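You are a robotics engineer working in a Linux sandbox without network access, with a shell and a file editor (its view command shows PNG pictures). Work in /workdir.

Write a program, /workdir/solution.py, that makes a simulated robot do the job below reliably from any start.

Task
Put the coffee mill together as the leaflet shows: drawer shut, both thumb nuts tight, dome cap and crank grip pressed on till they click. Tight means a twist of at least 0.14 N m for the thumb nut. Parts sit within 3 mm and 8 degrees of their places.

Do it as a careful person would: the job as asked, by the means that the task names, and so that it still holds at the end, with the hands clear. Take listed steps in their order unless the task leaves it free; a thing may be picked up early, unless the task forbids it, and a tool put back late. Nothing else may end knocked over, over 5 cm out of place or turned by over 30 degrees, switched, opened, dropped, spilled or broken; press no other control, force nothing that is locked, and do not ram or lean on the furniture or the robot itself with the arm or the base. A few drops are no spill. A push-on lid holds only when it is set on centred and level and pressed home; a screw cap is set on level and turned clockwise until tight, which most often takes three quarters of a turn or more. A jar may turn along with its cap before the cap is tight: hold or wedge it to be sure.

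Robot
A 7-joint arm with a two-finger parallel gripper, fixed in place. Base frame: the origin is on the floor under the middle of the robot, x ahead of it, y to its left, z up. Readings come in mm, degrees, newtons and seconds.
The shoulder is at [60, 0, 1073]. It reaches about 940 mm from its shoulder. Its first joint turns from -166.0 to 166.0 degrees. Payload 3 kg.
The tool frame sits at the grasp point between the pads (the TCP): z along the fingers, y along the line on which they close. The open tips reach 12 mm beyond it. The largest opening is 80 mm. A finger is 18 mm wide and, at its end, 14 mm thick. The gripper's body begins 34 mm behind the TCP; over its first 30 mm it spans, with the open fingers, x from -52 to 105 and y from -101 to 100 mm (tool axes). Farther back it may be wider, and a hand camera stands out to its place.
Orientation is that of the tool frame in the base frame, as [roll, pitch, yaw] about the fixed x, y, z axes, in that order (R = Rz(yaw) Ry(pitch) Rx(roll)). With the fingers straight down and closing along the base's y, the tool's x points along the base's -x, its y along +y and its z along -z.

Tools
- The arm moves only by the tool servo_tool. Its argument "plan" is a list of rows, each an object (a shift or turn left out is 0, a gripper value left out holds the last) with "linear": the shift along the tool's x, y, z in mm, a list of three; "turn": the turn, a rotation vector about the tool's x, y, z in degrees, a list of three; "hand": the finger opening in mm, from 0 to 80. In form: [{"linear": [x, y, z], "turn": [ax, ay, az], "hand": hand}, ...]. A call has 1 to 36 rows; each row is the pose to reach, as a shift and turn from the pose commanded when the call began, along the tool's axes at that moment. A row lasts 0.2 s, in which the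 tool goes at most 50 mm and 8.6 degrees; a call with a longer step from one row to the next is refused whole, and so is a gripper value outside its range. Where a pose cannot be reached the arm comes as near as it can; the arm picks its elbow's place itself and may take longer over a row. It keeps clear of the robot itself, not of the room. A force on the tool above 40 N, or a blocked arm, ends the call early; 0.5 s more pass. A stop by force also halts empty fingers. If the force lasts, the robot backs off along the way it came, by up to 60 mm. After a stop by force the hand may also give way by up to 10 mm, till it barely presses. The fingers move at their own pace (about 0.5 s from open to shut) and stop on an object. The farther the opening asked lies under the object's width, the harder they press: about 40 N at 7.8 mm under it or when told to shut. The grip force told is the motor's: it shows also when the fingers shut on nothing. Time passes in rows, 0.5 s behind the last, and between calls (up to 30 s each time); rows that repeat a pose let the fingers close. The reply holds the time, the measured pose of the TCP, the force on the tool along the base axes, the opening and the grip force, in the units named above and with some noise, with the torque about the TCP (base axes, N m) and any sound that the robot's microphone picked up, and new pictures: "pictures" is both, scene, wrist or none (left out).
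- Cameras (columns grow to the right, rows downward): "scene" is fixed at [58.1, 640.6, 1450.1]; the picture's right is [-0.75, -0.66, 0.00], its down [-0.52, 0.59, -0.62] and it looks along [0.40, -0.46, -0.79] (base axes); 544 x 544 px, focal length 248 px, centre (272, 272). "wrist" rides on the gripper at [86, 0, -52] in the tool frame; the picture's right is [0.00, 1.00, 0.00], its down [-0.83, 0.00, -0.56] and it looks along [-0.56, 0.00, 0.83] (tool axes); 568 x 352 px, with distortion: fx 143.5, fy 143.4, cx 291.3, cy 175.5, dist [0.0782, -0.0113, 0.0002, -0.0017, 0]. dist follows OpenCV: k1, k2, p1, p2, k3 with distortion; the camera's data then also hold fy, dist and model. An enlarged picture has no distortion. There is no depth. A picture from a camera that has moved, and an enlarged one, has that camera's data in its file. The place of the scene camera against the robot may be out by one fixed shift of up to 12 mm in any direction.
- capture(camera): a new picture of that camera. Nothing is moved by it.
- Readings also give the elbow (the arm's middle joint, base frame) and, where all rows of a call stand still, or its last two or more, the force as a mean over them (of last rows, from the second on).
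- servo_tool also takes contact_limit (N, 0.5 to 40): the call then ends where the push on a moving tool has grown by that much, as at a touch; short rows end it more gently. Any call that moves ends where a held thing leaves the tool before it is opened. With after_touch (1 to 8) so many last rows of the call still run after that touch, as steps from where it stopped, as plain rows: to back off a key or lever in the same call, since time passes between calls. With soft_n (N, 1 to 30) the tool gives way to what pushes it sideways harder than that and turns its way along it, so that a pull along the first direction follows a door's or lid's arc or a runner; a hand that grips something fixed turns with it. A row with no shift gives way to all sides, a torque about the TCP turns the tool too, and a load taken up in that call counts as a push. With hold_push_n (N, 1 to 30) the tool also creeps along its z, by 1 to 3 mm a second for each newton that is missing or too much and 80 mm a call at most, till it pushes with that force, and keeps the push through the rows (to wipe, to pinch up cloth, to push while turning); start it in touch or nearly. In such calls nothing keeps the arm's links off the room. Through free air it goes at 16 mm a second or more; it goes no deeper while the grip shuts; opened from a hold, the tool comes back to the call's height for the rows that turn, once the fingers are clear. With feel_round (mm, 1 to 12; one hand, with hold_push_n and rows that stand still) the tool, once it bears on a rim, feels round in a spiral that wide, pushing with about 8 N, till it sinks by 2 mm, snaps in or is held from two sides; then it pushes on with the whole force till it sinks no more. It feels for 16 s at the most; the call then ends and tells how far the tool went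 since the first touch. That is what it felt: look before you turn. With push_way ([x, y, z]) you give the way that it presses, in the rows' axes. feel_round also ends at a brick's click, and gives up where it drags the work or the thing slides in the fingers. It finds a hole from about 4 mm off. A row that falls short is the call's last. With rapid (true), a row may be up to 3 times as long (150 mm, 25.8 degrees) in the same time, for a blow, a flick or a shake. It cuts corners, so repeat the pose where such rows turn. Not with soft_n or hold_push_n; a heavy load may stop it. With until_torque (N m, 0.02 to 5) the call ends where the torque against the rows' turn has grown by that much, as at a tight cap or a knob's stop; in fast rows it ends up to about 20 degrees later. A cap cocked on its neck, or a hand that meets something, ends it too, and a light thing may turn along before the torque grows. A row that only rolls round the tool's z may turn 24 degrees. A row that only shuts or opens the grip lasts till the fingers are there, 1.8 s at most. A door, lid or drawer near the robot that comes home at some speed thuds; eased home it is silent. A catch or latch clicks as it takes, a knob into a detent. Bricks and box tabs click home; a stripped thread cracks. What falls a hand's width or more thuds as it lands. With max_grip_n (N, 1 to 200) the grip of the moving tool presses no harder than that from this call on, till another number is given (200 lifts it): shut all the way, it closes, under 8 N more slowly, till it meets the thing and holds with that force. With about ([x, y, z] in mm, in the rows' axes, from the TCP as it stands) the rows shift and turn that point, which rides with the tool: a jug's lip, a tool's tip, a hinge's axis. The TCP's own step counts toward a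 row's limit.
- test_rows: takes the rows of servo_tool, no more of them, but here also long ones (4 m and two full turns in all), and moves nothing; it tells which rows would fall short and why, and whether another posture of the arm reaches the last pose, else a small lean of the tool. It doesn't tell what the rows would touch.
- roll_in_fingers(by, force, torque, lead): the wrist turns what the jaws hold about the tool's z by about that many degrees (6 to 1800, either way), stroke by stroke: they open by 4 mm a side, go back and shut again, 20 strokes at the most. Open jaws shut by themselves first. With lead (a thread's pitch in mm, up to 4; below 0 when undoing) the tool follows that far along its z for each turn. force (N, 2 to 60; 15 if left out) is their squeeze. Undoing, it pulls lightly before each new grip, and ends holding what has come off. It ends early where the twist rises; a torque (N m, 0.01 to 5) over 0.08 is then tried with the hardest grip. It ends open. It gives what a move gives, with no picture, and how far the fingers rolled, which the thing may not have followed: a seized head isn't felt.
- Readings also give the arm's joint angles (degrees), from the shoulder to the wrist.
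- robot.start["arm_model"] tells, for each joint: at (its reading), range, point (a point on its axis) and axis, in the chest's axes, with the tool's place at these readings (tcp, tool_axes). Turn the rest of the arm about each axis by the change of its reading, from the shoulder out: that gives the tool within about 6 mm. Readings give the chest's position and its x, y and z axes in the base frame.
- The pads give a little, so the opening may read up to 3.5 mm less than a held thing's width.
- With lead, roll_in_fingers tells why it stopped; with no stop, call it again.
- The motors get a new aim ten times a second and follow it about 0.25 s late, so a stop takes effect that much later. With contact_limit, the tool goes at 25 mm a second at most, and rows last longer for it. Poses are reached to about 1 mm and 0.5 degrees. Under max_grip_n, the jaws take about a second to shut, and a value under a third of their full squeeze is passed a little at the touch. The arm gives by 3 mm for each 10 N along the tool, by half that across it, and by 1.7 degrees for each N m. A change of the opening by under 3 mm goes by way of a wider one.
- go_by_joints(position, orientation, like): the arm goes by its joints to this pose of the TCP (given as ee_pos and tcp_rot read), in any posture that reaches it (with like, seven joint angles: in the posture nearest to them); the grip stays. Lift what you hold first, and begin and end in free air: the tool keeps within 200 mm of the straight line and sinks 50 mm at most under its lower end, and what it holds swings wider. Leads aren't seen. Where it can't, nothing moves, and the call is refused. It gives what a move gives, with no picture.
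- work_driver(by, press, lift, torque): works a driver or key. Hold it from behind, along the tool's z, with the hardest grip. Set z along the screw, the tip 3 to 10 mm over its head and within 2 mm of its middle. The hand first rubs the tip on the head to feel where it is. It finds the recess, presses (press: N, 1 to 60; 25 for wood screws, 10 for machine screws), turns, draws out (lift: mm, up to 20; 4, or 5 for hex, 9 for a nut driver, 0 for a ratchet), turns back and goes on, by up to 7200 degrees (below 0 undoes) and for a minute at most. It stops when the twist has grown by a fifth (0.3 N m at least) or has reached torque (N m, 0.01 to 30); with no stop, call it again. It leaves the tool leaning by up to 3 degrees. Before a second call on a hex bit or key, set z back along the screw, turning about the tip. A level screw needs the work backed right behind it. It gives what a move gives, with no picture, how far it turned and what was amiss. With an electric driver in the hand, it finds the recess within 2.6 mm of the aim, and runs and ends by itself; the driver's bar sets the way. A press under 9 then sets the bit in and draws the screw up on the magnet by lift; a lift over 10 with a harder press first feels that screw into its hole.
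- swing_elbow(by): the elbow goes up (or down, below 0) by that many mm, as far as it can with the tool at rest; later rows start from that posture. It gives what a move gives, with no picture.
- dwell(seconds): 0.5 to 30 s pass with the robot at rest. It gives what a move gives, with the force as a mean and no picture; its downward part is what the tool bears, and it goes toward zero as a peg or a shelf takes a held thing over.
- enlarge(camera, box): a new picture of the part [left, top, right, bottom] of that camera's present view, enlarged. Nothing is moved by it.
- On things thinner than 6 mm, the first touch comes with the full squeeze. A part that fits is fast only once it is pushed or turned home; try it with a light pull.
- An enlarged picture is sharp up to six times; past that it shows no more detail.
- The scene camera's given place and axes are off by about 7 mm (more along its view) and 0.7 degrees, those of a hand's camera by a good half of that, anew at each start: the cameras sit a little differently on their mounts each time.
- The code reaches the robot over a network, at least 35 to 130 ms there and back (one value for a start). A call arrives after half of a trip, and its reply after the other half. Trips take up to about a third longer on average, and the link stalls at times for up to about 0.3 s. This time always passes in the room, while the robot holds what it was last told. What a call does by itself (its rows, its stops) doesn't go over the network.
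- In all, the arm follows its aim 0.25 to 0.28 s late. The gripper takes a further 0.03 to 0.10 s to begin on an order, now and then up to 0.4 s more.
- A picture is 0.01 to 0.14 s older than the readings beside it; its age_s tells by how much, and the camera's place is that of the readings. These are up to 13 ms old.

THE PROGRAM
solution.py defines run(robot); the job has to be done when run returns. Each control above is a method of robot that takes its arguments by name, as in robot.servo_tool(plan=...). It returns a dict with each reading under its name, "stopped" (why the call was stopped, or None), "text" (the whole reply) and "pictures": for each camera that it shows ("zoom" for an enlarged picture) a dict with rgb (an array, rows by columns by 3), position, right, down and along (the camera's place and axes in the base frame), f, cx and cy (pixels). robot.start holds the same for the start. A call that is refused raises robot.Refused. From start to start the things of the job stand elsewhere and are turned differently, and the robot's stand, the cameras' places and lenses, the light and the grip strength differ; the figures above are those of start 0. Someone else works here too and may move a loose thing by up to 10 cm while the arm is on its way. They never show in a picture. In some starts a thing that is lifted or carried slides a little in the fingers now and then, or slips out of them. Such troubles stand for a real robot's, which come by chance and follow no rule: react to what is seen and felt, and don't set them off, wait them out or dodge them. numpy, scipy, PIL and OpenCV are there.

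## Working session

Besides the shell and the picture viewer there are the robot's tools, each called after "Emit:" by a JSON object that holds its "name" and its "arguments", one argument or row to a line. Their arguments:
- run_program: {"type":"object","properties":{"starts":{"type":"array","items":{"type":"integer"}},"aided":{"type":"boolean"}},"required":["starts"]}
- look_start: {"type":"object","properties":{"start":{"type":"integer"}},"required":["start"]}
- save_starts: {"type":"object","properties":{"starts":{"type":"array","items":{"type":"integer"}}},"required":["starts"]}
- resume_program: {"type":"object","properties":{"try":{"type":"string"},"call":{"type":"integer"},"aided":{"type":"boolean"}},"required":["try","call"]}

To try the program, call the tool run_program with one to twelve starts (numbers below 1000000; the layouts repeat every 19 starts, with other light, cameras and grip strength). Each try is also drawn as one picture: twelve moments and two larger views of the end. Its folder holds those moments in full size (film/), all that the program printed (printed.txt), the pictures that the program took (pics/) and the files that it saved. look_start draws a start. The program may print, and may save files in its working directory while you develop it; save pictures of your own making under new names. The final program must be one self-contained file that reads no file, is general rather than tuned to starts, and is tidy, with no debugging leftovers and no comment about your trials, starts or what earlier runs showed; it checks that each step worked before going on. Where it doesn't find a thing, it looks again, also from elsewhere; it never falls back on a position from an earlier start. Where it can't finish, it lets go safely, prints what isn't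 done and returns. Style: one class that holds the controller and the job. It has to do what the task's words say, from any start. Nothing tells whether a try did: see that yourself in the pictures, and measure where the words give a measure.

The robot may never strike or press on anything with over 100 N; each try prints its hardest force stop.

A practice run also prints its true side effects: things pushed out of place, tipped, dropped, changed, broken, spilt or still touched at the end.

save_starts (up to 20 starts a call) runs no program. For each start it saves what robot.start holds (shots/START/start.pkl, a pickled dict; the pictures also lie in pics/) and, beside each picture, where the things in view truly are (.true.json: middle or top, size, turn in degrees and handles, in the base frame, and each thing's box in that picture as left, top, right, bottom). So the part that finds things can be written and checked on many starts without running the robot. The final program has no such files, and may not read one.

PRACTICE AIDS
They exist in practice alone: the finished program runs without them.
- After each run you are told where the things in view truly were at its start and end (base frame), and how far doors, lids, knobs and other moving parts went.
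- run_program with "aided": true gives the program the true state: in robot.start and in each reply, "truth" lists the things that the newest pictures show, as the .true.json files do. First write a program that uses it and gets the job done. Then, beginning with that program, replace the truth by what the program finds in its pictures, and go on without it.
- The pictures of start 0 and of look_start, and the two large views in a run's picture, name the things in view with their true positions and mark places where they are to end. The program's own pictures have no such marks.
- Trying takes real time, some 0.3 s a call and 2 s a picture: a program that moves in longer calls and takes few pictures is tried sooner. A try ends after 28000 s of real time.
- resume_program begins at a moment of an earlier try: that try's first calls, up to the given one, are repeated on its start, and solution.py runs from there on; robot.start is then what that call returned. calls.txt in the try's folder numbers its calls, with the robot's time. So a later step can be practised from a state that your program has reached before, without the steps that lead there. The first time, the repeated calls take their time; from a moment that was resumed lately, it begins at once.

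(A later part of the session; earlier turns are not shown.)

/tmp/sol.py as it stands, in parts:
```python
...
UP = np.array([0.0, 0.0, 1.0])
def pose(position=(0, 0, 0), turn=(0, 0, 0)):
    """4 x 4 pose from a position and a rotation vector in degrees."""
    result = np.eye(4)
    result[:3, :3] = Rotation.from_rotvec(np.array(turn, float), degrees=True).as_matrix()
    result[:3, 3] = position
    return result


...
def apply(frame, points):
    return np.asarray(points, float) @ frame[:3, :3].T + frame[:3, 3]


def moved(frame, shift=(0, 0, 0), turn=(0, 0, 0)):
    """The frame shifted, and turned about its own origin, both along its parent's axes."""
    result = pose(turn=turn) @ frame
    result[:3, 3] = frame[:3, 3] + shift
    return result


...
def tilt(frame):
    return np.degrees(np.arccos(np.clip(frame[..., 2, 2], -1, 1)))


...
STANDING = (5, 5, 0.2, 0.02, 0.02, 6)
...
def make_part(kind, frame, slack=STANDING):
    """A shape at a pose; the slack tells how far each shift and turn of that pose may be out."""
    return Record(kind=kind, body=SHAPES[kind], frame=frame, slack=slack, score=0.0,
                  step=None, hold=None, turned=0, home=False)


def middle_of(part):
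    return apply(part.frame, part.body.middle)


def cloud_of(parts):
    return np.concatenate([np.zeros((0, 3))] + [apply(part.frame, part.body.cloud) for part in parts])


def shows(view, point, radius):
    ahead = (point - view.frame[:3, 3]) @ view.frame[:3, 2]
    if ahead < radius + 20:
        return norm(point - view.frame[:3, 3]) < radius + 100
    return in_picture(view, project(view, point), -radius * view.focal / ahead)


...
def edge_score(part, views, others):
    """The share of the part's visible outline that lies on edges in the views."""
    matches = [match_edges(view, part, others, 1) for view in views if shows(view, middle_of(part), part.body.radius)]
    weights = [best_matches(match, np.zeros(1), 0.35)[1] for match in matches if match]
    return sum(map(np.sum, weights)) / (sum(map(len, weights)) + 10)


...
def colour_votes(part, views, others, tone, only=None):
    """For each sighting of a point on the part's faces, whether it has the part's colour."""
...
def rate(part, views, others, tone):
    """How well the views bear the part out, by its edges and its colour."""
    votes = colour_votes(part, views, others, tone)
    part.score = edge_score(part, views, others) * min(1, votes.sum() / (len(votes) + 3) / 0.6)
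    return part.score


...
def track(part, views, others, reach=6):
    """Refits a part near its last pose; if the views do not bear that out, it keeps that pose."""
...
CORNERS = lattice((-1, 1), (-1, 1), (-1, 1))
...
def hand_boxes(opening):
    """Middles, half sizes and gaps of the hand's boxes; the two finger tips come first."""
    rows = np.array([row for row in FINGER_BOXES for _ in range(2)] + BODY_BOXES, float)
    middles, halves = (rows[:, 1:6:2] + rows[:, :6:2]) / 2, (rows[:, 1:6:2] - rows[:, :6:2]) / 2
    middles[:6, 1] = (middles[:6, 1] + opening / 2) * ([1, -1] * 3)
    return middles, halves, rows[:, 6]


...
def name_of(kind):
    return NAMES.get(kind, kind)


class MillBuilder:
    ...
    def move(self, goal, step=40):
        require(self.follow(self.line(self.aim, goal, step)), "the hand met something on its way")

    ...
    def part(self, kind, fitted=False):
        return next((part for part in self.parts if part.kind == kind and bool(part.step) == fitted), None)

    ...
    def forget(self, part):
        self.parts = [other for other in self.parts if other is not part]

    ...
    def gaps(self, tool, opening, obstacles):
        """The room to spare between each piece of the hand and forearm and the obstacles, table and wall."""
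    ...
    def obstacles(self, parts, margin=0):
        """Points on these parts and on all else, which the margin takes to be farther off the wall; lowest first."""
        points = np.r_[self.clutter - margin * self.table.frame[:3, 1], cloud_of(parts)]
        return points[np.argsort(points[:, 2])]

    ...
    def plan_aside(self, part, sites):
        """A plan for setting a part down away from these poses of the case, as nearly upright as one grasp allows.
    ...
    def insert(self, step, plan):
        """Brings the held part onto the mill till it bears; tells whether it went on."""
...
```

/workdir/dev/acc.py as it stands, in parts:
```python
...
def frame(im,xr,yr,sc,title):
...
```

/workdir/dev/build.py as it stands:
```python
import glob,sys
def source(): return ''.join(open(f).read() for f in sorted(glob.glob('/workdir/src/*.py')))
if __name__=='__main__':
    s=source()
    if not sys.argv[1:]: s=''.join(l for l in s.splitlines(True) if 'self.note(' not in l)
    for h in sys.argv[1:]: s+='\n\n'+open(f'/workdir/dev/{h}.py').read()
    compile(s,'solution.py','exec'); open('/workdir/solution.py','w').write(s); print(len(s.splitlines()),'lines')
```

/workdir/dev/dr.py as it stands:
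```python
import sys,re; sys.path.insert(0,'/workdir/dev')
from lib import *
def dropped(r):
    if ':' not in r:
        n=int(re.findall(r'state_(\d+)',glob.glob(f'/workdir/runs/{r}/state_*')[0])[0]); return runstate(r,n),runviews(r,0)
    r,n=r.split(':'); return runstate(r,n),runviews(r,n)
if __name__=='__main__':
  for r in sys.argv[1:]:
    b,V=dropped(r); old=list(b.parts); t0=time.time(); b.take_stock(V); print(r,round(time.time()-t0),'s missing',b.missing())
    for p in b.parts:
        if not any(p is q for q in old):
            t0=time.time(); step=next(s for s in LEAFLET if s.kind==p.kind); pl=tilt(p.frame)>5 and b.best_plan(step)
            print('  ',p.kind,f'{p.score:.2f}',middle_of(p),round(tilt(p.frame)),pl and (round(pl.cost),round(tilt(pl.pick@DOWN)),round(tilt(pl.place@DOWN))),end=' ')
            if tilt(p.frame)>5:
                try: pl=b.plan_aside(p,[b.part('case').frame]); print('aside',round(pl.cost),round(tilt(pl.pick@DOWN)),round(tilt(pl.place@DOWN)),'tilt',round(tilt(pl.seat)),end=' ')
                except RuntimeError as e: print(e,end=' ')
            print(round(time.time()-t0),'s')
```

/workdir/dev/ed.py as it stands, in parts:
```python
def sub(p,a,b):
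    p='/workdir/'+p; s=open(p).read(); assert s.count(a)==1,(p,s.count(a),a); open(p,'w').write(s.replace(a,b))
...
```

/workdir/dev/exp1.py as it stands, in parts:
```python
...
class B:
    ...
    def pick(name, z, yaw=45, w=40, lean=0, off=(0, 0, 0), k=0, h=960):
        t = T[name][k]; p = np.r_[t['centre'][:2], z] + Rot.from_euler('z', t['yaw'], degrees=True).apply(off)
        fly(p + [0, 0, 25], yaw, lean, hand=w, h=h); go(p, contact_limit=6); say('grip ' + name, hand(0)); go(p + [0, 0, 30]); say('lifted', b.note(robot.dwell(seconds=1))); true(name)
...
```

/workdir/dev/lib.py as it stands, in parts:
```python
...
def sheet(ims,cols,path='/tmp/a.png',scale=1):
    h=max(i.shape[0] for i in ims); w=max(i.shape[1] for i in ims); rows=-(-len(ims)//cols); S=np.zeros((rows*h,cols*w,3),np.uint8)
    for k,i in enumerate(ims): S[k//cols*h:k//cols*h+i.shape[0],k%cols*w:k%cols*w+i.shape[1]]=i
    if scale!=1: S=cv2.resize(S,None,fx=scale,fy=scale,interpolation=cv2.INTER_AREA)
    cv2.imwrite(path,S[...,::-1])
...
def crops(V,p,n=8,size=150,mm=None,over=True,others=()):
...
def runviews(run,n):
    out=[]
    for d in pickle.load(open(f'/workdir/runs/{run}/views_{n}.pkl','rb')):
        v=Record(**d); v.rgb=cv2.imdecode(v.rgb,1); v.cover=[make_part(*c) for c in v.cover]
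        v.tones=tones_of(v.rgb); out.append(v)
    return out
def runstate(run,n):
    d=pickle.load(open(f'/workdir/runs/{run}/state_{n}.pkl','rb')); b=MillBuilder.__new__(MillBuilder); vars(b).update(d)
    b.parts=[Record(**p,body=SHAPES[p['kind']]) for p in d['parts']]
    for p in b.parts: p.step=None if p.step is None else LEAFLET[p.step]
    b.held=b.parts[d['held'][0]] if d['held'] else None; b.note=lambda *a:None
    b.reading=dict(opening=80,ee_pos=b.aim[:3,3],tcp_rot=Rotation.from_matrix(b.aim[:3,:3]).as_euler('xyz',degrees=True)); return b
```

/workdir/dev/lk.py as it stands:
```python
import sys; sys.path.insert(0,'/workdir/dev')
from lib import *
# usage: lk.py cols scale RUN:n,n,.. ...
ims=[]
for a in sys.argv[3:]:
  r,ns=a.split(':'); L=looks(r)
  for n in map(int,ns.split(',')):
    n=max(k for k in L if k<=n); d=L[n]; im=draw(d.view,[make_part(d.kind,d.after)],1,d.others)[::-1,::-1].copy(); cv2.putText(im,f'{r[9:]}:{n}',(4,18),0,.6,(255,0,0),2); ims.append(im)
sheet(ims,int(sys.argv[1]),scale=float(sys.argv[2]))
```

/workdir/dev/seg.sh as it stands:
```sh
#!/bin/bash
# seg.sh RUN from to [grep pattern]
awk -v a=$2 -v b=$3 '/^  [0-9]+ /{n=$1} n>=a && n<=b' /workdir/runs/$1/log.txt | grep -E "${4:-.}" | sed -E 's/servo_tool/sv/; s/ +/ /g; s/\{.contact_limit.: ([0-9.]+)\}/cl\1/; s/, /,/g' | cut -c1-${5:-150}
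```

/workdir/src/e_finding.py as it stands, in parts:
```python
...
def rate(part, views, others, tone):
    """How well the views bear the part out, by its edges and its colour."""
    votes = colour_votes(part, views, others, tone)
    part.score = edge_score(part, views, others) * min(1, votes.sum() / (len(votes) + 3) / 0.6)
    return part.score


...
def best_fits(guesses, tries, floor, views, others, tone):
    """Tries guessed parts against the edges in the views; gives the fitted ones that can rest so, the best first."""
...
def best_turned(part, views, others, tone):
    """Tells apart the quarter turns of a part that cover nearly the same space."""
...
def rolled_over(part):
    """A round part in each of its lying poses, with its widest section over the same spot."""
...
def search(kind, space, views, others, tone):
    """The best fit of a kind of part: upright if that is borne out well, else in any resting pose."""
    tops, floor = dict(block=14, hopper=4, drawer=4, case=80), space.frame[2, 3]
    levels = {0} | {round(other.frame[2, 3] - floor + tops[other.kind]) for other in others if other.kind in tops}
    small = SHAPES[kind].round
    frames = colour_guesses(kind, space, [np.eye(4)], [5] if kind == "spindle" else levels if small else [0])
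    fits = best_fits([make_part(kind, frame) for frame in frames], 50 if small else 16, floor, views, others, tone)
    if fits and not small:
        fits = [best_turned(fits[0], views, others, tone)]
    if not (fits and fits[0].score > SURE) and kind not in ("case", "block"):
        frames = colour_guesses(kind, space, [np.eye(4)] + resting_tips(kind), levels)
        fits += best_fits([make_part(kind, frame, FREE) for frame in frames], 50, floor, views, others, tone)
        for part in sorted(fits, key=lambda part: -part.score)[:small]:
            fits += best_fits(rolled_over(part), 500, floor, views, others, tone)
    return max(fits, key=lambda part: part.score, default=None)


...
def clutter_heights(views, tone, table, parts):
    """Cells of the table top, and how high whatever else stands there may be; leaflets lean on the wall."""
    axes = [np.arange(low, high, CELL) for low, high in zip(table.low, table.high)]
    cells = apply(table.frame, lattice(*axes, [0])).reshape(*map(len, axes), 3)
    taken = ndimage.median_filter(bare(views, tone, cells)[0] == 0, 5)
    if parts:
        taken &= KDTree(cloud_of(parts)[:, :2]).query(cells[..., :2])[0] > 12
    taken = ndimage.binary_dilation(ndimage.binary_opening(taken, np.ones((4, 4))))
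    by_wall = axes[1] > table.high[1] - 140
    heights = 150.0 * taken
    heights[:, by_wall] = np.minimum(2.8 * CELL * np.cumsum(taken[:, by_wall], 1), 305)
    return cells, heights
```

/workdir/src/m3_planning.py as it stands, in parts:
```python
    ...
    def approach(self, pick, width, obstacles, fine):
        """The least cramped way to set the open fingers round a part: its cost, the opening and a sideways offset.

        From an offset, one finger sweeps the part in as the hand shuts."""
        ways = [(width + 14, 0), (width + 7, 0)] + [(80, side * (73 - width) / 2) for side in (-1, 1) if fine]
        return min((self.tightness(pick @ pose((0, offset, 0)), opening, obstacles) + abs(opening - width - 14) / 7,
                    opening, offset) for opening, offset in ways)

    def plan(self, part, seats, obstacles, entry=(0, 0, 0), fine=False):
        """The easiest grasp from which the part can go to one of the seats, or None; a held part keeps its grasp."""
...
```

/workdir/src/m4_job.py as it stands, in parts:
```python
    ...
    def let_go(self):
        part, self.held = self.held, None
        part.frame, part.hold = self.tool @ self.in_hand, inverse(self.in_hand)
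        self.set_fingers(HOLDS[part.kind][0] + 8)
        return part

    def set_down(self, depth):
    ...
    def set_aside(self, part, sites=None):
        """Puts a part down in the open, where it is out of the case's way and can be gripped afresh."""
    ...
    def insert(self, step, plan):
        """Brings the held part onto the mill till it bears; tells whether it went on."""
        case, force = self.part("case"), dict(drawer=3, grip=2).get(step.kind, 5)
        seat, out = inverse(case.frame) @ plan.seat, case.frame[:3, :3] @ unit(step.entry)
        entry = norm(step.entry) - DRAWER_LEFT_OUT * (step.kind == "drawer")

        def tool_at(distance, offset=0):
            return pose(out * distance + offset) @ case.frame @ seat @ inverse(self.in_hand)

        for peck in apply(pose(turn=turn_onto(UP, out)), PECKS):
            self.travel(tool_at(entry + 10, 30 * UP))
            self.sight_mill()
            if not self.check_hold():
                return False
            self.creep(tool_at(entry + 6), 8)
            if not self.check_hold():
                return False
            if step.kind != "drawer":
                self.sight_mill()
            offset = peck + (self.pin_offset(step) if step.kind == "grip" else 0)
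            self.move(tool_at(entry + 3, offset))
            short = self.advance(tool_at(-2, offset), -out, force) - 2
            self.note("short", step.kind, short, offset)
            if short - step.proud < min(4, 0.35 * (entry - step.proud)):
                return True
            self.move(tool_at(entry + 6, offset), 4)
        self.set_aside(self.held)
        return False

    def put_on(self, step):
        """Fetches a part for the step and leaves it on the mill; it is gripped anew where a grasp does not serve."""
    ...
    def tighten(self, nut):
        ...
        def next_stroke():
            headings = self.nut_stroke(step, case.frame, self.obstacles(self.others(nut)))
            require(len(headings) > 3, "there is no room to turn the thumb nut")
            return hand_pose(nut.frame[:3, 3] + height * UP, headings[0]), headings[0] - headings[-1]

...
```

View /tmp/a.png

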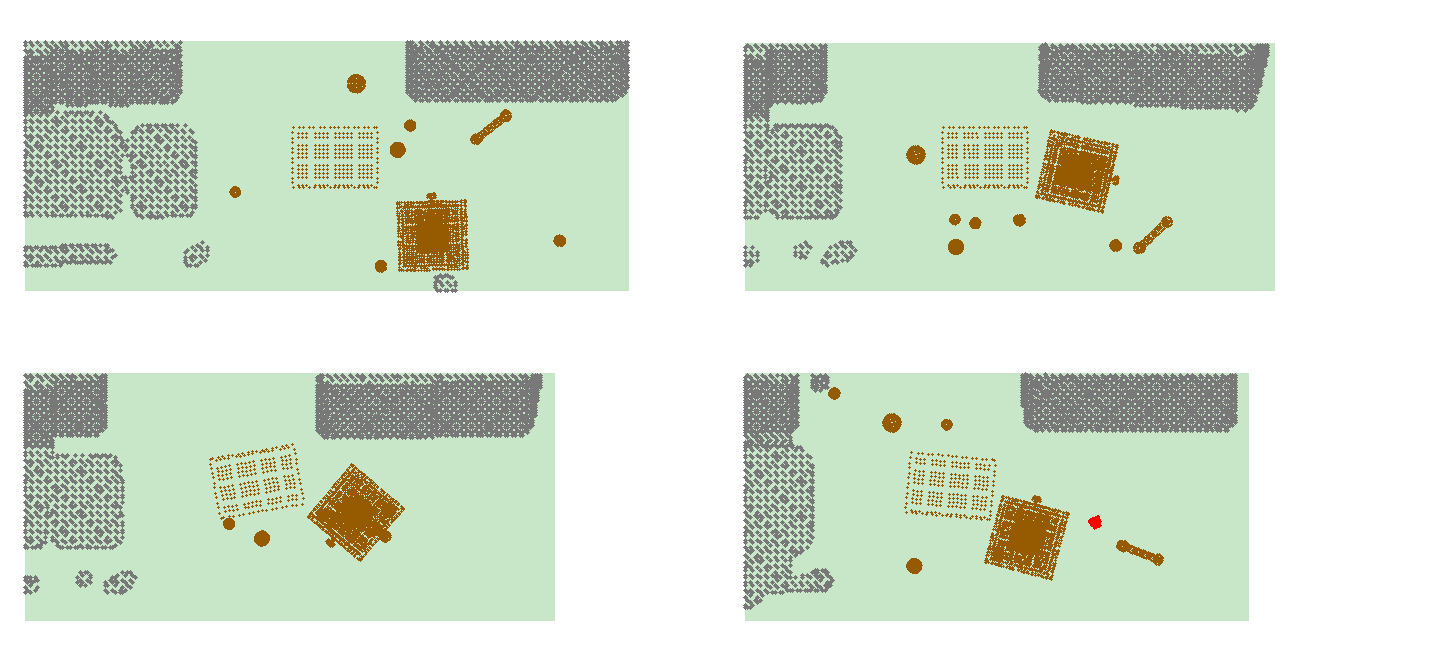

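```bash
cd /workdir && export OMP_NUM_THREADS=1 OPENBLAS_NUM_THREADS=1 && grep STOCK runs/037_start317/log.txt; ls runs/037_start317 | tr '\n' ' '; cat > /tmp/c.py <<'E'
import sys; sys.path.insert(0,'/workdir/dev')
from lib import *
r='037_start317'; ims=[]
for n in (63,157,370,719,790,1233,1293):
    b=runstate(r,n); p=b.part('cap'); print(n,middle_of(p),tilt(p.frame),p.score,[ (middle_of(q).round(),round(float(tilt(q.frame)))) for q in b.parts if q.kind=='nut'])
V=runviews(r,719); b=runstate(r,719)
ims+=crops(V,b.part('cap'),8,170,40,False); t=make_part('cap',pose((155,617,740))); ims+=crops(V,t,8,170,40,False)
track(t,V,[]); print(t.score,rate(t,V,[],b.tone),t.frame[:3,3])
ims+=crops(V,b.part('nut'),8,170,30)
sheet(ims,8)
E
python3 /tmp/c.py; dev/seg.sh 037_start317 653 660 '.' 200; dev/seg.sh 037_start317 720 726 '.' 200; dev/seg.sh 037_start317 790 815 '.' 200
```

```text
STOCK 63 cas 0.49 hop 0.66 blo 0.72 dra 0.53 cra 0.52 spi 0.57 gri 0.69 whe 0.47 rin 0.52 nut 0.63 nut 0.59 sle 0.62 cap 0.47 
STOCK 157 hop 0.66 blo 0.62 dra 0.48 cra 0.51 spi 0.51 gri 0.65 whe 0.42 rin 0.57 nut 0.60 nut 0.56 sle 0.60 cap 0.46 cas 0.49 
STOCK 370 blo 0.68 cra 0.48 gri 0.53 whe 0.49 nut 0.62 sle 0.60 cas 0.57 nut 0.46/t90 cap 0.43 
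STOCK 719 blo 0.72 cra 0.54 gri 0.63 whe 0.60 sle 0.65 cas 0.57 nut 0.46/t89 cap 0.39/t171 
STOCK 790 blo 0.68 cra 0.52 gri 0.64 whe 0.47 sle 0.63 cas 0.57 nut 0.44/t90 cap 0.41/t174 
STOCK 1233 blo 0.68 gri 0.61 cas 0.57 cap 0.42 
STOCK 1293 blo 0.68 gri 0.67 cas 0.57 cap 0.40 
calls.txt film film.png log.txt looks.pkl pics printed.txt solution.py state_1092.pkl state_1119.pkl state_1146.pkl state_1173.pkl state_1233.pkl state_1293.pkl state_1344.pkl state_1380.pkl state_1384.pkl state_1425.pkl state_157.pkl state_217.pkl state_247.pkl state_274.pkl state_306.pkl state_370.pkl state_63.pkl state_653.pkl state_719.pkl state_790.pkl views_1233.pkl views_1293.pkl views_370.pkl views_719.pkl views_790.pkl 63 [154.55 617.97 749.01] 3.7244499224466146e-05 0.4695755470108731 [(array([452., 365., 749.]), 0), (array([489., 335., 749.]), 0)]
157 [154.54 618.05 749.04] 5.821960057838932e-05 0.4584728268660264 [(array([452., 365., 749.]), 0), (array([489., 335., 749.]), 0)]
370 [307.44 903.28 748.97] 1.1612577070626602e-05 0.433160695758902 [(array([452., 365., 750.]), 0), (array([494., 351., 751.]), 90)]
719 [154.92 617.76 748.98] 171.45467867691468 0.3854544017565483 [(array([313., 444., 834.]), 0), (array([494., 351., 751.]), 89)]
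790 [155.19 617.8  750.02] 174.2130482665728 0.4076370761997262 [(array([312., 444., 834.]), 0), (array([494., 351., 751.]), 90)]
1233 [310.55 900.45 748.97] 1.1799386545725382e-05 0.4201792144548379 [(array([315., 444., 834.]), 0), (array([440., 408., 834.]), 0)]
1293 [154.77 617.91 749.  ] 0.00010979874312660751 0.3990574873996043 [(array([315., 444., 834.]), 0), (array([441., 408., 834.]), 0)]
0.4232232136573096 0.3879546125192005 [154.7  617.95 740.05]
 654 sv 3 870.60 [313.5,442.1,958.7] F [0.0,0.3,0.0] M -0.03 o 79.90 q 38 3 22 134 -2 44 31 
 655 sv 7 872.70 [520.5,348.6,959.0] F [0.4,0.3,0.1] M 0.04 o 79.90 q 19 15 15 116 15 54 -45 
 656 sv 6 874.50 [519.4,348.6,793.8] F [-0.6,-0.8,0.3] M -0.02 o 79.90 q 20 34 14 117 14 35 -48 
 track 657 nut 1 True 0.68 [ 0.28 -0.58 0.62] [ 0.96 -0.35 -0.26]
 658 sv 2 875.60 [520.3,347.4,795.7] F [0.0,-0.1,-0.5] M -0.03 o 79.90 q 20 33 15 118 15 34 -49 
 659 sv 15 cl4 878.50 [521.0,347.8,766.8] F [-0.3,-0.3,0.0] M 0.02 o 80.00 q 20 37 15 116 14 32 -50 row 12: TOUCH; the commanded pose now lies on the row's line,as far along as the tool got 
TROUBLE 659 nut RuntimeError("something is in the hand's way") creep < grip < pick_up < set_aside < put_on
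 660 sv 3 879.70 [519.9,347.7,767.0] F [-0.1,-0.1,0.6] M 0.03 o 80.10 q 20 37 15 117 14 32 -50 
 720 sv 3 949.00 [427.6,410.8,974.6] F [-0.9,0.1,0.2] M 0.00 o 80.10 q 50 6 -1 128 -2 42 22 
 721 sv 7 951.00 [519.0,347.0,974.1] F [0.4,0.3,0.0] M -0.01 o 80.10 q 35 10 -1 123 23 44 -50 
 722 sv 6 952.80 [519.9,346.6,796.1] F [-0.1,0.2,0.0] M 0.02 o 80.10 q 35 30 2 122 36 26 -64 
 track 723 nut 1 True 0.68 [ 0.75 -0.72 0.73] [ 0.5 -0.22 1.2 ]
 724 sv 2 953.90 [520.3,346.2,796.4] F [0.2,-0.3,-0.4] M 0.03 o 80.10 q 34 30 2 122 35 26 -64 
 725 sv 15 cl4 957.10 [521.0,345.7,762.9] F [0.1,-0.6,0.4] M -0.01 o 80.00 q 33 35 4 121 37 22 -67 row 13: TOUCH; the commanded pose now lies on the row's line,as far along as the tool got 
TROUBLE 725 nut RuntimeError("something is in the hand's way") creep < grip < pick_up < set_aside < put_on
 726 sv 3 958.30 [521.0,345.7,762.9] F [0.4,-0.6,-0.9] M -0.02 o 80.00 q 33 35 4 121 37 22 -67 
 791 sv 3 1017.60 [463.4,347.1,990.2] F [-0.1,0.9,-0.6] M 0.00 o 80.10 q 42 -1 -2 135 0 35 0 
 792 sv 6 1019.40 [516.9,343.3,989.9] F [-0.3,0.0,-1.0] M -0.01 o 80.10 q 39 3 0 136 44 16 -72 
 793 sv 6 1021.20 [517.7,342.9,799.7] F [-0.1,-0.4,0.8] M 0.02 o 80.10 q 34 31 8 122 102 6 -131 
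 track 794 nut 1 True 0.70 [ 0.56 -0.47 0.92] [ 0.85 -0.33 0.6 ]
 795 sv 2 1022.30 [518.8,342.4,802.2] F [-0.5,0.4,-0.5] M 0.03 o 80.10 q 34 30 8 122 102 7 -131 
 796 sv 15 cl4 1025.80 [518.9,342.9,762.7] F [0.2,0.3,-0.3] M -0.01 o 80.10 q 36 36 5 118 112 10 -142 
 797 sv 28 1032.30 [518.9,342.9,762.6] F [-0.4,0.9,-0.1] M -0.01 o 22.90 q 36 36 5 118 113 10 -143 
 track 798 nut 1 True 0.28 [6.39 3.08 0.46] [ 0.15 -0.16 -0.46]
 799 sv 2 1033.40 [525.4,345.5,762.9] F [0.3,0.5,0.6] M -0.02 o 23.00 q 36 37 5 117 111 9 -141 
 800 sv 3 1034.80 [525.4,345.3,762.8] F [0.2,0.1,0.4] M -0.01 o 19.70 q 36 37 5 117 112 9 -142 
 801 sv 7 1036.70 [524.9,345.9,788.1] F [0.4,-0.2,0.1] M 0.01 o 19.70 q 35 33 6 119 107 8 -136 
hyp 0.33 0.66 [ 5.12 -0.73 0.69] [0.16 0.01 0.23]
 hold 802 nut 0.66 [ 5.1 -0.3 0.68] [0.17 0.01 0.3 ] true-est [-0.54 -0.92 -1.46] tilt 90 88.53
 803 sv 2 1038.40 [525.2,346.1,812.4] F [0.1,0.1,-0.6] M 0.00 o 19.70 q 34 30 8 122 100 7 -129 
 804 sv 11 1041.30 [538.7,378.7,813.6] F [0.2,0.6,0.8] M 0.01 o 19.70 q 32 36 0 108 42 49 -144 
 805 sv 3 1042.50 [538.3,379.4,783.2] F [0.7,-1.6,-1.0] M 0.03 o 19.70 q 31 40 1 106 42 47 -145 
 806 sv 19 cl4 1046.10 [538.0,378.7,762.7] F [-0.6,-0.1,-0.3] M 0.01 o 19.70 q 31 42 2 105 43 46 -146 row 15: TOUCH; the commanded pose now lies on the row's line,as far along as the tool got 
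 807 sv 3 1047.50 [537.9,378.7,762.7] F [0.4,-0.9,0.5] M 0.01 o 28.80 q 31 42 2 105 43 46 -146 
 808 sv 7 1049.40 [537.5,379.1,811.7] F [0.0,0.1,-0.4] M -0.02 o 28.80 q 31 36 2 108 41 49 -143 
 track 809 nut 1 True 0.60 [-0.46 1.11 0.1 ] [ 0. 0. -2.3]
 810 sv 3 1059.70 [537.6,379.2,811.7] F [0.4,-0.3,0.1] M -0.03 o 34.90 q 31 36 2 108 41 49 -143 
 811 sv 4 1061.00 [537.0,378.2,909.9] F [0.1,-0.3,-0.7] M -0.02 o 34.90 q 30 25 1 110 37 56 -137 
 812 sv 5 1062.60 [538.1,383.4,910.5] F [-1.7,0.1,-0.6] M 0.01 o 34.90 q 46 23 -9 112 13 47 -111 
 813 sv 4 1064.00 [536.8,383.3,794.6] F [0.5,-0.1,0.6] M 0.02 o 34.90 q 43 36 -5 111 16 35 -114 
 track 814 nut 1 True 0.64 [ 0.63 -0.43 0.06] [0. 0. 0.11]
 815 sv 2 1065.10 [538.2,383.3,793.7] F [-0.3,0.0,0.5] M 0.01 o 34.90 q 43 36 -5 111 16 35 -114 
```

View /tmp/a.png

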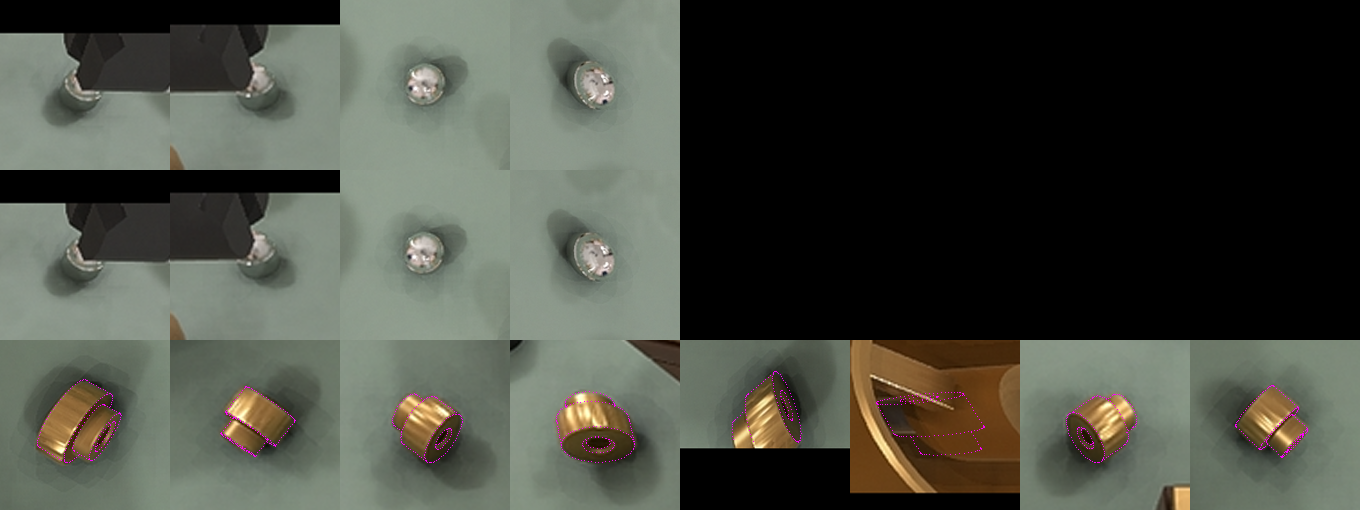

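```bash
cd /workdir && export OMP_NUM_THREADS=1 OPENBLAS_NUM_THREADS=1 && cat > /tmp/c.py <<'E'
import sys; sys.path.insert(0,'/workdir/dev')
from lib import *
r='037_start317'; ims=[]
for n in (370,1233):
    V=runviews(r,n); b=runstate(r,n); ims+=crops(V,b.part('cap'),4,170,40,True); t=make_part('cap',pose((154.7,617.9,740))); track(t,V,[]); print(n,t.score,rate(t,V,[],b.tone),colour_votes(t,V,[],b.tone).mean()); ims+=crops(V,t,4,170,40,False)
sheet(ims,8)
for n in (653,719):
    b=runstate(r,n); p=b.plan_aside(b.part('nut'),[b.part('case').frame]); t=p.pick@p.offset; print(p.cost,p.opening,p.offset[1,3],t.round(2))
    m,h,_=hand_boxes(80); print((apply(t,m[:,None]+CORNERS*h[:,None])[...,2].min(1)-740).round(1)); print(b.gaps(t,80,b.obstacles(b.parts)).round(1))
    print([b.gaps(moved(t,z*UP),80,b.obstacles(b.parts)).min().round(1) for z in range(0,41,4)])
E
python3 /tmp/c.py; python3 dev/lk.py 3 1 037_start217:1768,1772,1845; cp /tmp/a.png /tmp/b.png; python3 /tmp/c.py >/dev/null
```

```text
370 0.3182130228055377 0.3182130228055377 0.7644787644787645
1233 0.3463425237167026 0.3463425237167026 0.749034749034749
14.811220896768642 80 -26.2 [[ -0.36  -0.91  -0.21 520.85]
 [ -0.93   0.33   0.19 348.41]
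 [ -0.1    0.26  -0.96 755.53]
 [  0.     0.     0.     1.  ]]
[ 13.4 -11.   32.5   6.4  43.1  13.4  19.6  38.8  54.7  48.3  69.4  72.9 142.6]
[ 4.4 52.8 12.3  3.9 24.3 10.9  0.3 11.5 46.2 31.9 52.  47.6 92.  28.  28.  28.  28.  28. ]
[np.float64(0.3), np.float64(-0.3), np.float64(2.0), np.float64(5.6), np.float64(9.3), np.float64(11.1), np.float64(12.6), np.float64(14.9), np.float64(17.7), np.float64(20.9), np.float64(24.3)]
45.458604500669594 80 -26.2 [[ -0.39  -0.92  -0.08 520.27]
 [ -0.89   0.36   0.27 346.24]
 [ -0.22   0.17  -0.96 756.09]
 [  0.     0.     0.     1.  ]]
[  9.4  -6.9  28.5  11.   38.3  18.4  26.4  44.6  59.2  38.1  60.3  79.  141.4]
[ 3.4 53.7 10.1  8.5 22.1 15.9  0.1  9.7 44.9 24.8 44.8 42.9 92.  28.  28.  28.  28.  28. ]
[np.float64(0.1), np.float64(0.6), np.float64(-0.4), np.float64(0.5), np.float64(3.9), np.float64(7.7), np.float64(11.3), np.float64(14.2), np.float64(15.9), np.float64(18.3), np.float64(21.1)]
```

View /tmp/a.png

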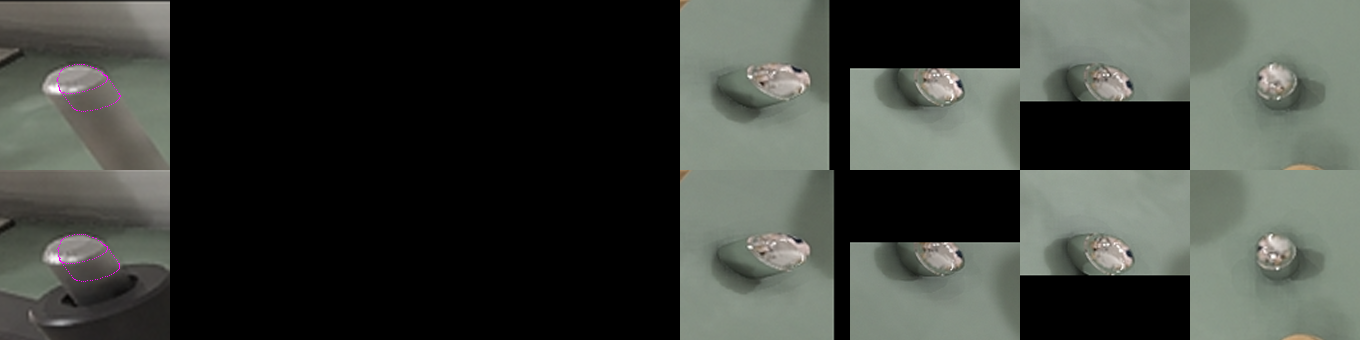

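View /tmp/b.png

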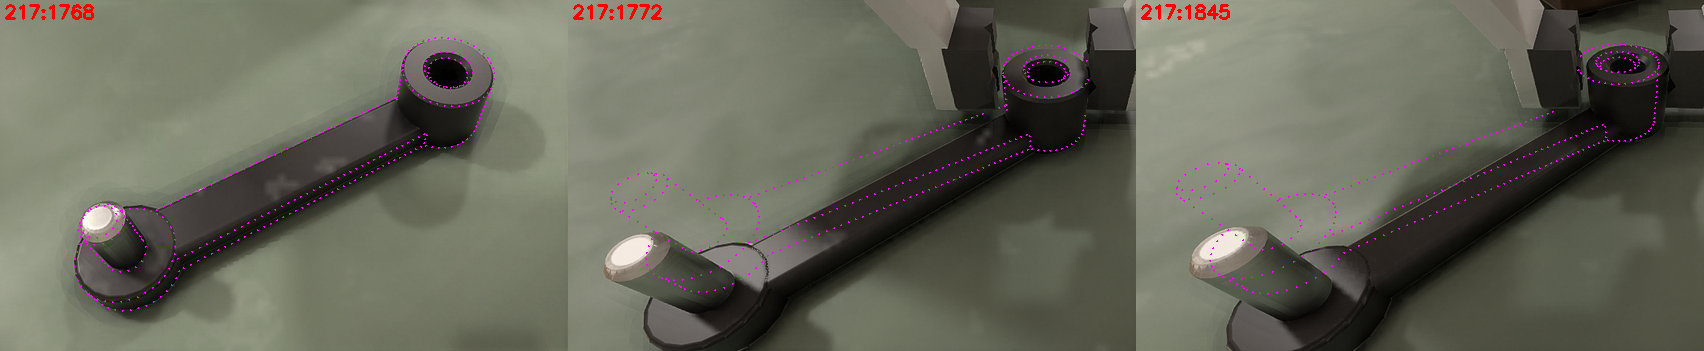

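```bash
cd /workdir && export OMP_NUM_THREADS=1 OPENBLAS_NUM_THREADS=1 && python3 - <<'E'
import sys; sys.path.insert(0,'dev')
from ed import *
sub('src/e_finding.py','''    """How well the views bear the part out, by its edges and its colour."""
    votes = colour_votes(part, views, others, tone)
    part.score = edge_score(part, views, others) * min(1, votes.sum() / (len(votes) + 3) / 0.6)
''','''    """How well the views bear the part out, by its edges and its colour; a single sighting counts for little."""
    votes, sightings = colour_votes(part, views, others, tone), sum(shows(view, middle_of(part), 0) for view in views)
    trust = min(1, votes.sum() / (len(votes) + 3) / 0.6) * min(1, 0.1 + 0.4 * sightings)
    part.score = trust * edge_score(part, views, others)
''')
sub('src/e_finding.py','''        for part in sorted(fits, key=lambda part: -part.score)[:small]:
            fits += best_fits(rolled_over(part), 500, floor, views, others, tone)
    return max(fits, key=lambda part: part.score, default=None)
''','''        for part in sorted(fits, key=lambda part: -part.score)[:1]:
            fits += (best_fits(rolled_over(part), 500, floor, views, others, tone) if small
                     else [best_turned(part, views, others, tone)])
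    return max(fits, key=lambda part: part.score * (1.12 if part.slack == STANDING else 1), default=None)
''')
sub('src/e_finding.py','''    """Cells of the table top, and how high whatever else stands there may be; leaflets lean on the wall."""''',
'''    """Cells of the table top, and how high whatever else stands there may be; leaflets lean on the wall.

    A patch that lies wholly beside a tall part is table that this part hides."""''')
sub('src/e_finding.py','''    if parts:
        taken &= KDTree(cloud_of(parts)[:, :2]).query(cells[..., :2])[0] > 12
    taken = ndimage.binary_dilation(ndimage.binary_opening(taken, np.ones((4, 4))))
''','''    points = cloud_of(parts)
    off_parts, off_tall = (KDTree(chosen[:, :2]).query(cells[..., :2])[0]
                           for chosen in (points, points[points[:, 2] > table.frame[2, 3] + 60]))
    taken = ndimage.binary_opening(taken & (off_parts > 12), np.ones((4, 4)))
    taken = ndimage.binary_dilation(ndimage.binary_propagation(taken & (off_tall > 65), mask=taken))
''')
sub('src/m3_planning.py','''        From an offset, one finger sweeps the part in as the hand shuts."""
        ways = [(width + 14, 0), (width + 7, 0)] + [(80, side * (73 - width) / 2) for side in (-1, 1) if fine]
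''','''        From an offset, which must not lie downhill, one finger sweeps the part in as the hand shuts."""
        ways = [(width + 14, 0), (width + 7, 0)]
        ways += [(80, side * (73 - width) / 2) for side in (-1, 1) if fine and side * pick[2, 1] > -0.04]
''')
sub('src/m4_job.py','''            self.move(tool_at(entry + 6, offset), 4)
        self.set_aside(self.held)
        return False
''','''            self.move(tool_at(entry + 6, offset), 4)
        self.set_aside(plan.part)
        self.forget(plan.part)
        raise RuntimeError(f"the {name_of(step.kind)} does not go on")
''')
sub('src/m4_job.py','''"""Brings the held part onto the mill till it bears; tells whether it went on."""''','''"""Brings the held part onto the mill till it bears; False if it slides in the fingers on the way."""''')
sub('src/m4_job.py','''                return part
        raise RuntimeError(f"the {name_of(step.kind)} does not go on")''','''                return part
        raise RuntimeError(f"no grasp on the {name_of(step.kind)} serves")''')
sub('src/m4_job.py','len(headings) > 3','len(headings) > 2')
E
python3 -c "
from scipy.spatial import KDTree; import numpy as np
print(KDTree(np.zeros((0,2))).query(np.zeros((2,2,2)))[0])"
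cat > dev/slips.py <<'E'
import glob,re,sys,numpy as np
for r in sys.argv[1:]:
  for d in sorted(glob.glob(f'/workdir/runs/{r}_start*')):
    last=None; pick=None; po=80
    for l in open(d+'/log.txt'):
        m=re.match(r'\s+(\d+) servo_tool .*?(\d+\.\d\d) (\[.*?\]) F.* o (\S+)',l)
        if m:
            t,p,o=float(m[2]),np.array(eval(m[3])),float(m[4])
            if o<po-1.5 and o>5 and 'left' not in l and ' 3 ' in l[:24]: pick=(t,p)
            po=o; last=(t,p)
        if 'TROUBLE' in l and 'left the fingers' in l: print(d[14:],re.search('the (.*) left',l)[1],'%.0f s'%(last[0]-pick[0]),'up %.0f'%(last[1]-pick[1])[2],'across %.0f'%np.linalg.norm((last[1]-pick[1])[:2]),l.split('follow <')[-1].strip()[:40])
E
python3 dev/slips.py 027 029 034 035 037; cat dev/h_tip.py; cat dev/fs.py
```

```text
[[inf inf]
 [inf inf]]
027_start10 thumb nut 2 s up 24 across 0 move < pick_up < put_on
027_start9 thumb nut 4 s up 162 across 0 move < travel < insert < put_on
029_start17 drawer 2 s up 25 across 0 move < pick_up < put_on
029_start17 hopper 2 s up 26 across 0 move < pick_up < put_on
029_start25 case 3 s up 28 across 1 move < site_case < put_on
029_start25 drawer 2 s up 25 across 1 move < pick_up < put_on
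029_start25 drawer 3 s up 25 across 0 move < pick_up < put_on
029_start26 spindle 4 s up 124 across 3 move < travel < insert < put_on
034_start12 sleeve 4 s up 198 across 0 move < travel < insert < insert < put_on
034_start14 drawer 2 s up 26 across 1 move < pick_up < put_on < put_on
034_start14 setting wheel 2 s up 24 across 0 move < pick_up < put_on < put_on
034_start14 dome cap 4 s up 182 across 1 move < travel < insert < insert < put_on
034_start2 setting wheel 6 s up 223 across 152 move < travel < insert < insert < put_on
034_start2 setting wheel 7 s up 223 across 249 move < travel < insert < insert < put_on
035_start101 case 4 s up 45 across 1 move < site_case < put_on
035_start101 case 2 s up 20 across 1 move < site_case < put_on
035_start101 case 3 s up 27 across 1 move < site_case < put_on
035_start101 drawer 6 s up 96 across 2 move < travel < insert < put_on
035_start101 burr ring 6 s up 120 across 145 move < travel < insert < put_on
035_start103 hopper 11 s up 223 across 0 move < travel < insert < put_on
035_start105 burr ring 5 s up 115 across 1 move < travel < insert < put_on
035_start121 drawer 5 s up 96 across 1 move < travel < insert < put_on
037_start213 thumb nut 6 s up 133 across 143 move < travel < insert < put_on
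037_start217 burr ring 6 s up 121 across 208 move < travel < insert < put_on
037_start217 hopper 19 s up 214 across 234 feel < creep < insert < put_on
037_start217 hopper 10 s up 224 across 2 move < travel < insert < put_on
037_start317 case 3 s up 27 across 1 move < site_case < put_on
037_start317 thumb nut 2 s up 25 across 0 move < pick_up < put_on
037_start318 burr ring 7 s up 116 across 306 move < travel < insert < put_on
_run=run
def run(robot):
    tb=MillBuilder.take_bearings; k=int(abs(robot.start['ee_pos'][0])*10); po=MillBuilder.put_on; ins=MillBuilder.insert
    kinds=[('spindle','nut'),('grip','cap'),('sleeve','grip'),('nut','cap'),('spindle','grip')][k%5]
    def take_bearings(b):
        tb(b); note('TIP',kinds)
        for kind in kinds:
            p=b.part(kind); g=globals(); gr=g['grounded']
            try:
                g['grounded']=lambda body,tip: gr(body,tip@pose(turn=(0,dict(spindle=12,grip=35,nut=45,cap=70,sleeve=70)[kind],0)))
                b.set_aside(p)
            except RuntimeError as e: note('TIPPED',kind,repr(e))
            g['grounded']=gr
            if not b.held: b.forget(p)
        b.recover()
    def put_on(b,step):
        if step.kind=='wheel' and not hasattr(b,'faked'):
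            b.faked=1; b.shift_mill(moved(b.mill_mark().frame,(-35,25,0),10*UP)); note('FAKE'); raise RuntimeError('fake move')
        return po(b,step)
    def insert(b,step,plan):
        if step.kind=='crank': plan.seat=moved(plan.seat,turn=(12 if k%2 else -12)*UP)
        return ins(b,step,plan)
    MillBuilder.take_bearings=take_bearings; MillBuilder.put_on=put_on; MillBuilder.insert=insert
    _run(robot)
import sys; sys.path.insert(0,'/workdir/dev')
from dr import *
TR={**pickle.load(open('/workdir/dev/fallen0.pkl','rb')),**pickle.load(open('/workdir/dev/fallen1.pkl','rb'))}
TR={k:v for k,v in TR.items() if not(k[0]=='034_start5:662' and k[1]=='nut' and tilt(v)>120)}
def cases(half):
    for r in sorted({k[0] for k in TR})[half::2]:
        b,V=dropped(r); b.tone=table_tone(V); T=[make_part(k[1],f) for k,f in TR.items() if k[0]==r]
        for t in T:
            oth=[p for p in b.parts if p.kind not in [q.kind for q in T] or p.kind=='nut' and ':' in r and tilt(p.frame)<5]+[q for q in T if q is not t]
            yield r,b,V,t,oth
def err(f,t): e=[[0,0,0],[0,0,t.body.high[2]]]; return min([norm(apply(f,e)-apply(t.frame,x),axis=1).max() for x in ([e,e[::-1]] if t.kind=='sleeve' else [e])])
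if __name__=='__main__':
  sp={}
  for r,b,V,t,oth in cases(int(sys.argv[1])):
    if r not in sp: sp={r:b.space(V)}
    if sys.argv[2]=='rank':
        G=colour_guesses(t.kind,sp[r],[np.eye(4)]+resting_tips(t.kind),{0,4,14,80}); G=[g for g in G if is_borne(make_part(t.kind,g),sp[r].frame[2,3],oth)]
        m=np.minimum.accumulate([err(g,t) for g in G]); print(t.kind,r,len(G),[(int(i),round(m[i])) for i in np.flatnonzero(np.diff(np.r_[1e9,m])<0) if m[i]<40],flush=True)
    else:
        t0=time.time(); p=search(t.kind,sp[r],V,oth,b.tone); print(t.kind,r,f'{p.score:.2f}',round(err(p.frame,t)),round(time.time()-t0),'s','' if err(p.frame,t)<5 else ('WRONG',middle_of(p).round(),round(tilt(p.frame))),flush=True)
```

```bash
cd /workdir && export OMP_NUM_THREADS=1 OPENBLAS_NUM_THREADS=1 && cat dev/h_drop.py; (python3 dev/fs.py 0 s > /tmp/f0 2>&1 & python3 dev/fs.py 1 s > /tmp/f1 2>&1; wait); cat /tmp/f0 /tmp/f1
```

```text
def run(robot):
    watch(); b=MillBuilder(Proxy(robot)); rng=np.random.default_rng(int(abs(robot.start['ee_pos'][0])*10))
    b.locate_table('wrist'); note('TABLE',b.table.low,b.table.high); b.first_survey(); save_state(b,'before')
    for p in sorted(b.parts,key=lambda p:['hopper','crank','cap','nut','grip','wheel','sleeve','ring','spindle','case','block','drawer'].index(p.kind))[1:-3]:
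        try:
            pl=b.plan(p,[p.frame],b.obstacles(b.others(p)),fine=False)
            if not pl: continue
            b.grip(pl); b.move(moved(b.aim,25*UP),5); h=120; way=unit((b.shoulder-p.frame[:3,3])*(1,1,0))*(rng.uniform(0,40) if norm(p.frame[:2,3])>560 else 0)
            b.travel(hand_pose(b.aim[:3,3]+h*UP+way,bearing(b.aim[:3,3]-b.shoulder)+rng.uniform(-30,30),rng.uniform(30,50) if p.kind not in('spindle','grip') else rng.uniform(-20,20))); way=way*0; path=b.line(b.aim,moved(b.aim,way),30); rows=b.rows(path+path[-1:]*2)
            for r in rows: r['hand']=min(80,HOLDS[p.kind][0]+5)
            b.held=None; b.act('servo_tool',plan=rows); note('DROP',p.kind,h+25,middle_of(p)); b.rise(40)
        except Exception as e: note('TROUBLE',p.kind,repr(e)); b.held=None; b.set_fingers(80); b.rise(60)
    views=[]; b.set_fingers(80); b.unwind(); T=[]
    for st in STATIONS: b.travel(b.station(*st)); views+=b.look_round(); b.robot.capture(camera='wrist'); T+=b.robot.truth
    pickle.dump([{**{k:x for k,x in vars(v).items() if k!='tones'},'rgb':cv2.imencode('.png',v.rgb)[1],'cover':[(o.kind,o.frame) for o in v.cover]} for v in views],open('views_0.pkl','wb')); pickle.dump(T,open('truth.pkl','wb'))
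spindle 029_start26:469 0.42 0 40 s 
nut 033_start43 0.43 0 12 s 
nut 033_start43 0.58 0 10 s 
cap 033_start43 0.46 0 19 s 
spindle 034_start12:403 0.31 571 47 s ('WRONG', array([551., 474., 747.]), 90)
nut 034_start12:403 0.48 0 20 s 
spindle 034_start14:173 0.32 0 42 s 
nut 034_start14:173 0.44 0 16 s 
sleeve 034_start2:171 0.52 0 18 s 
spindle 034_start4:589 0.35 0 52 s 
nut 034_start4:589 0.50 0 20 s 
nut 034_start5:662 0.44 0 21 s 
cap 034_start5:662 0.28 7 31 s ('WRONG', array([228., 566., 745.]), 163)
spindle 034_start9:333 0.39 2 41 s 
grip 034_start9:333 0.62 0 30 s 
spindle 031_start42 0.57 0 32 s 
grip 031_start42 0.68 0 19 s 
spindle 034_start12:171 0.35 5 32 s ('WRONG', array([156., 487., 749.]), 93)
nut 034_start12:171 0.52 0 18 s 
spindle 034_start12:674 0.31 571 56 s ('WRONG', array([551., 474., 747.]), 90)
nut 034_start12:674 0.49 0 17 s 
cap 034_start1:179 0.28 13 21 s ('WRONG', array([501., 109., 749.]), 0)
grip 034_start1:179 0.63 0 19 s 
spindle 034_start4:172 0.37 0 38 s 
nut 034_start4:172 0.50 0 19 s 
nut 034_start5:176 0.43 0 18 s 
cap 034_start5:176 0.29 14 29 s ('WRONG', array([227., 567., 742.]), 166)
spindle 034_start9:173 0.39 0 37 s 
grip 034_start9:173 0.62 0 32 s 
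```

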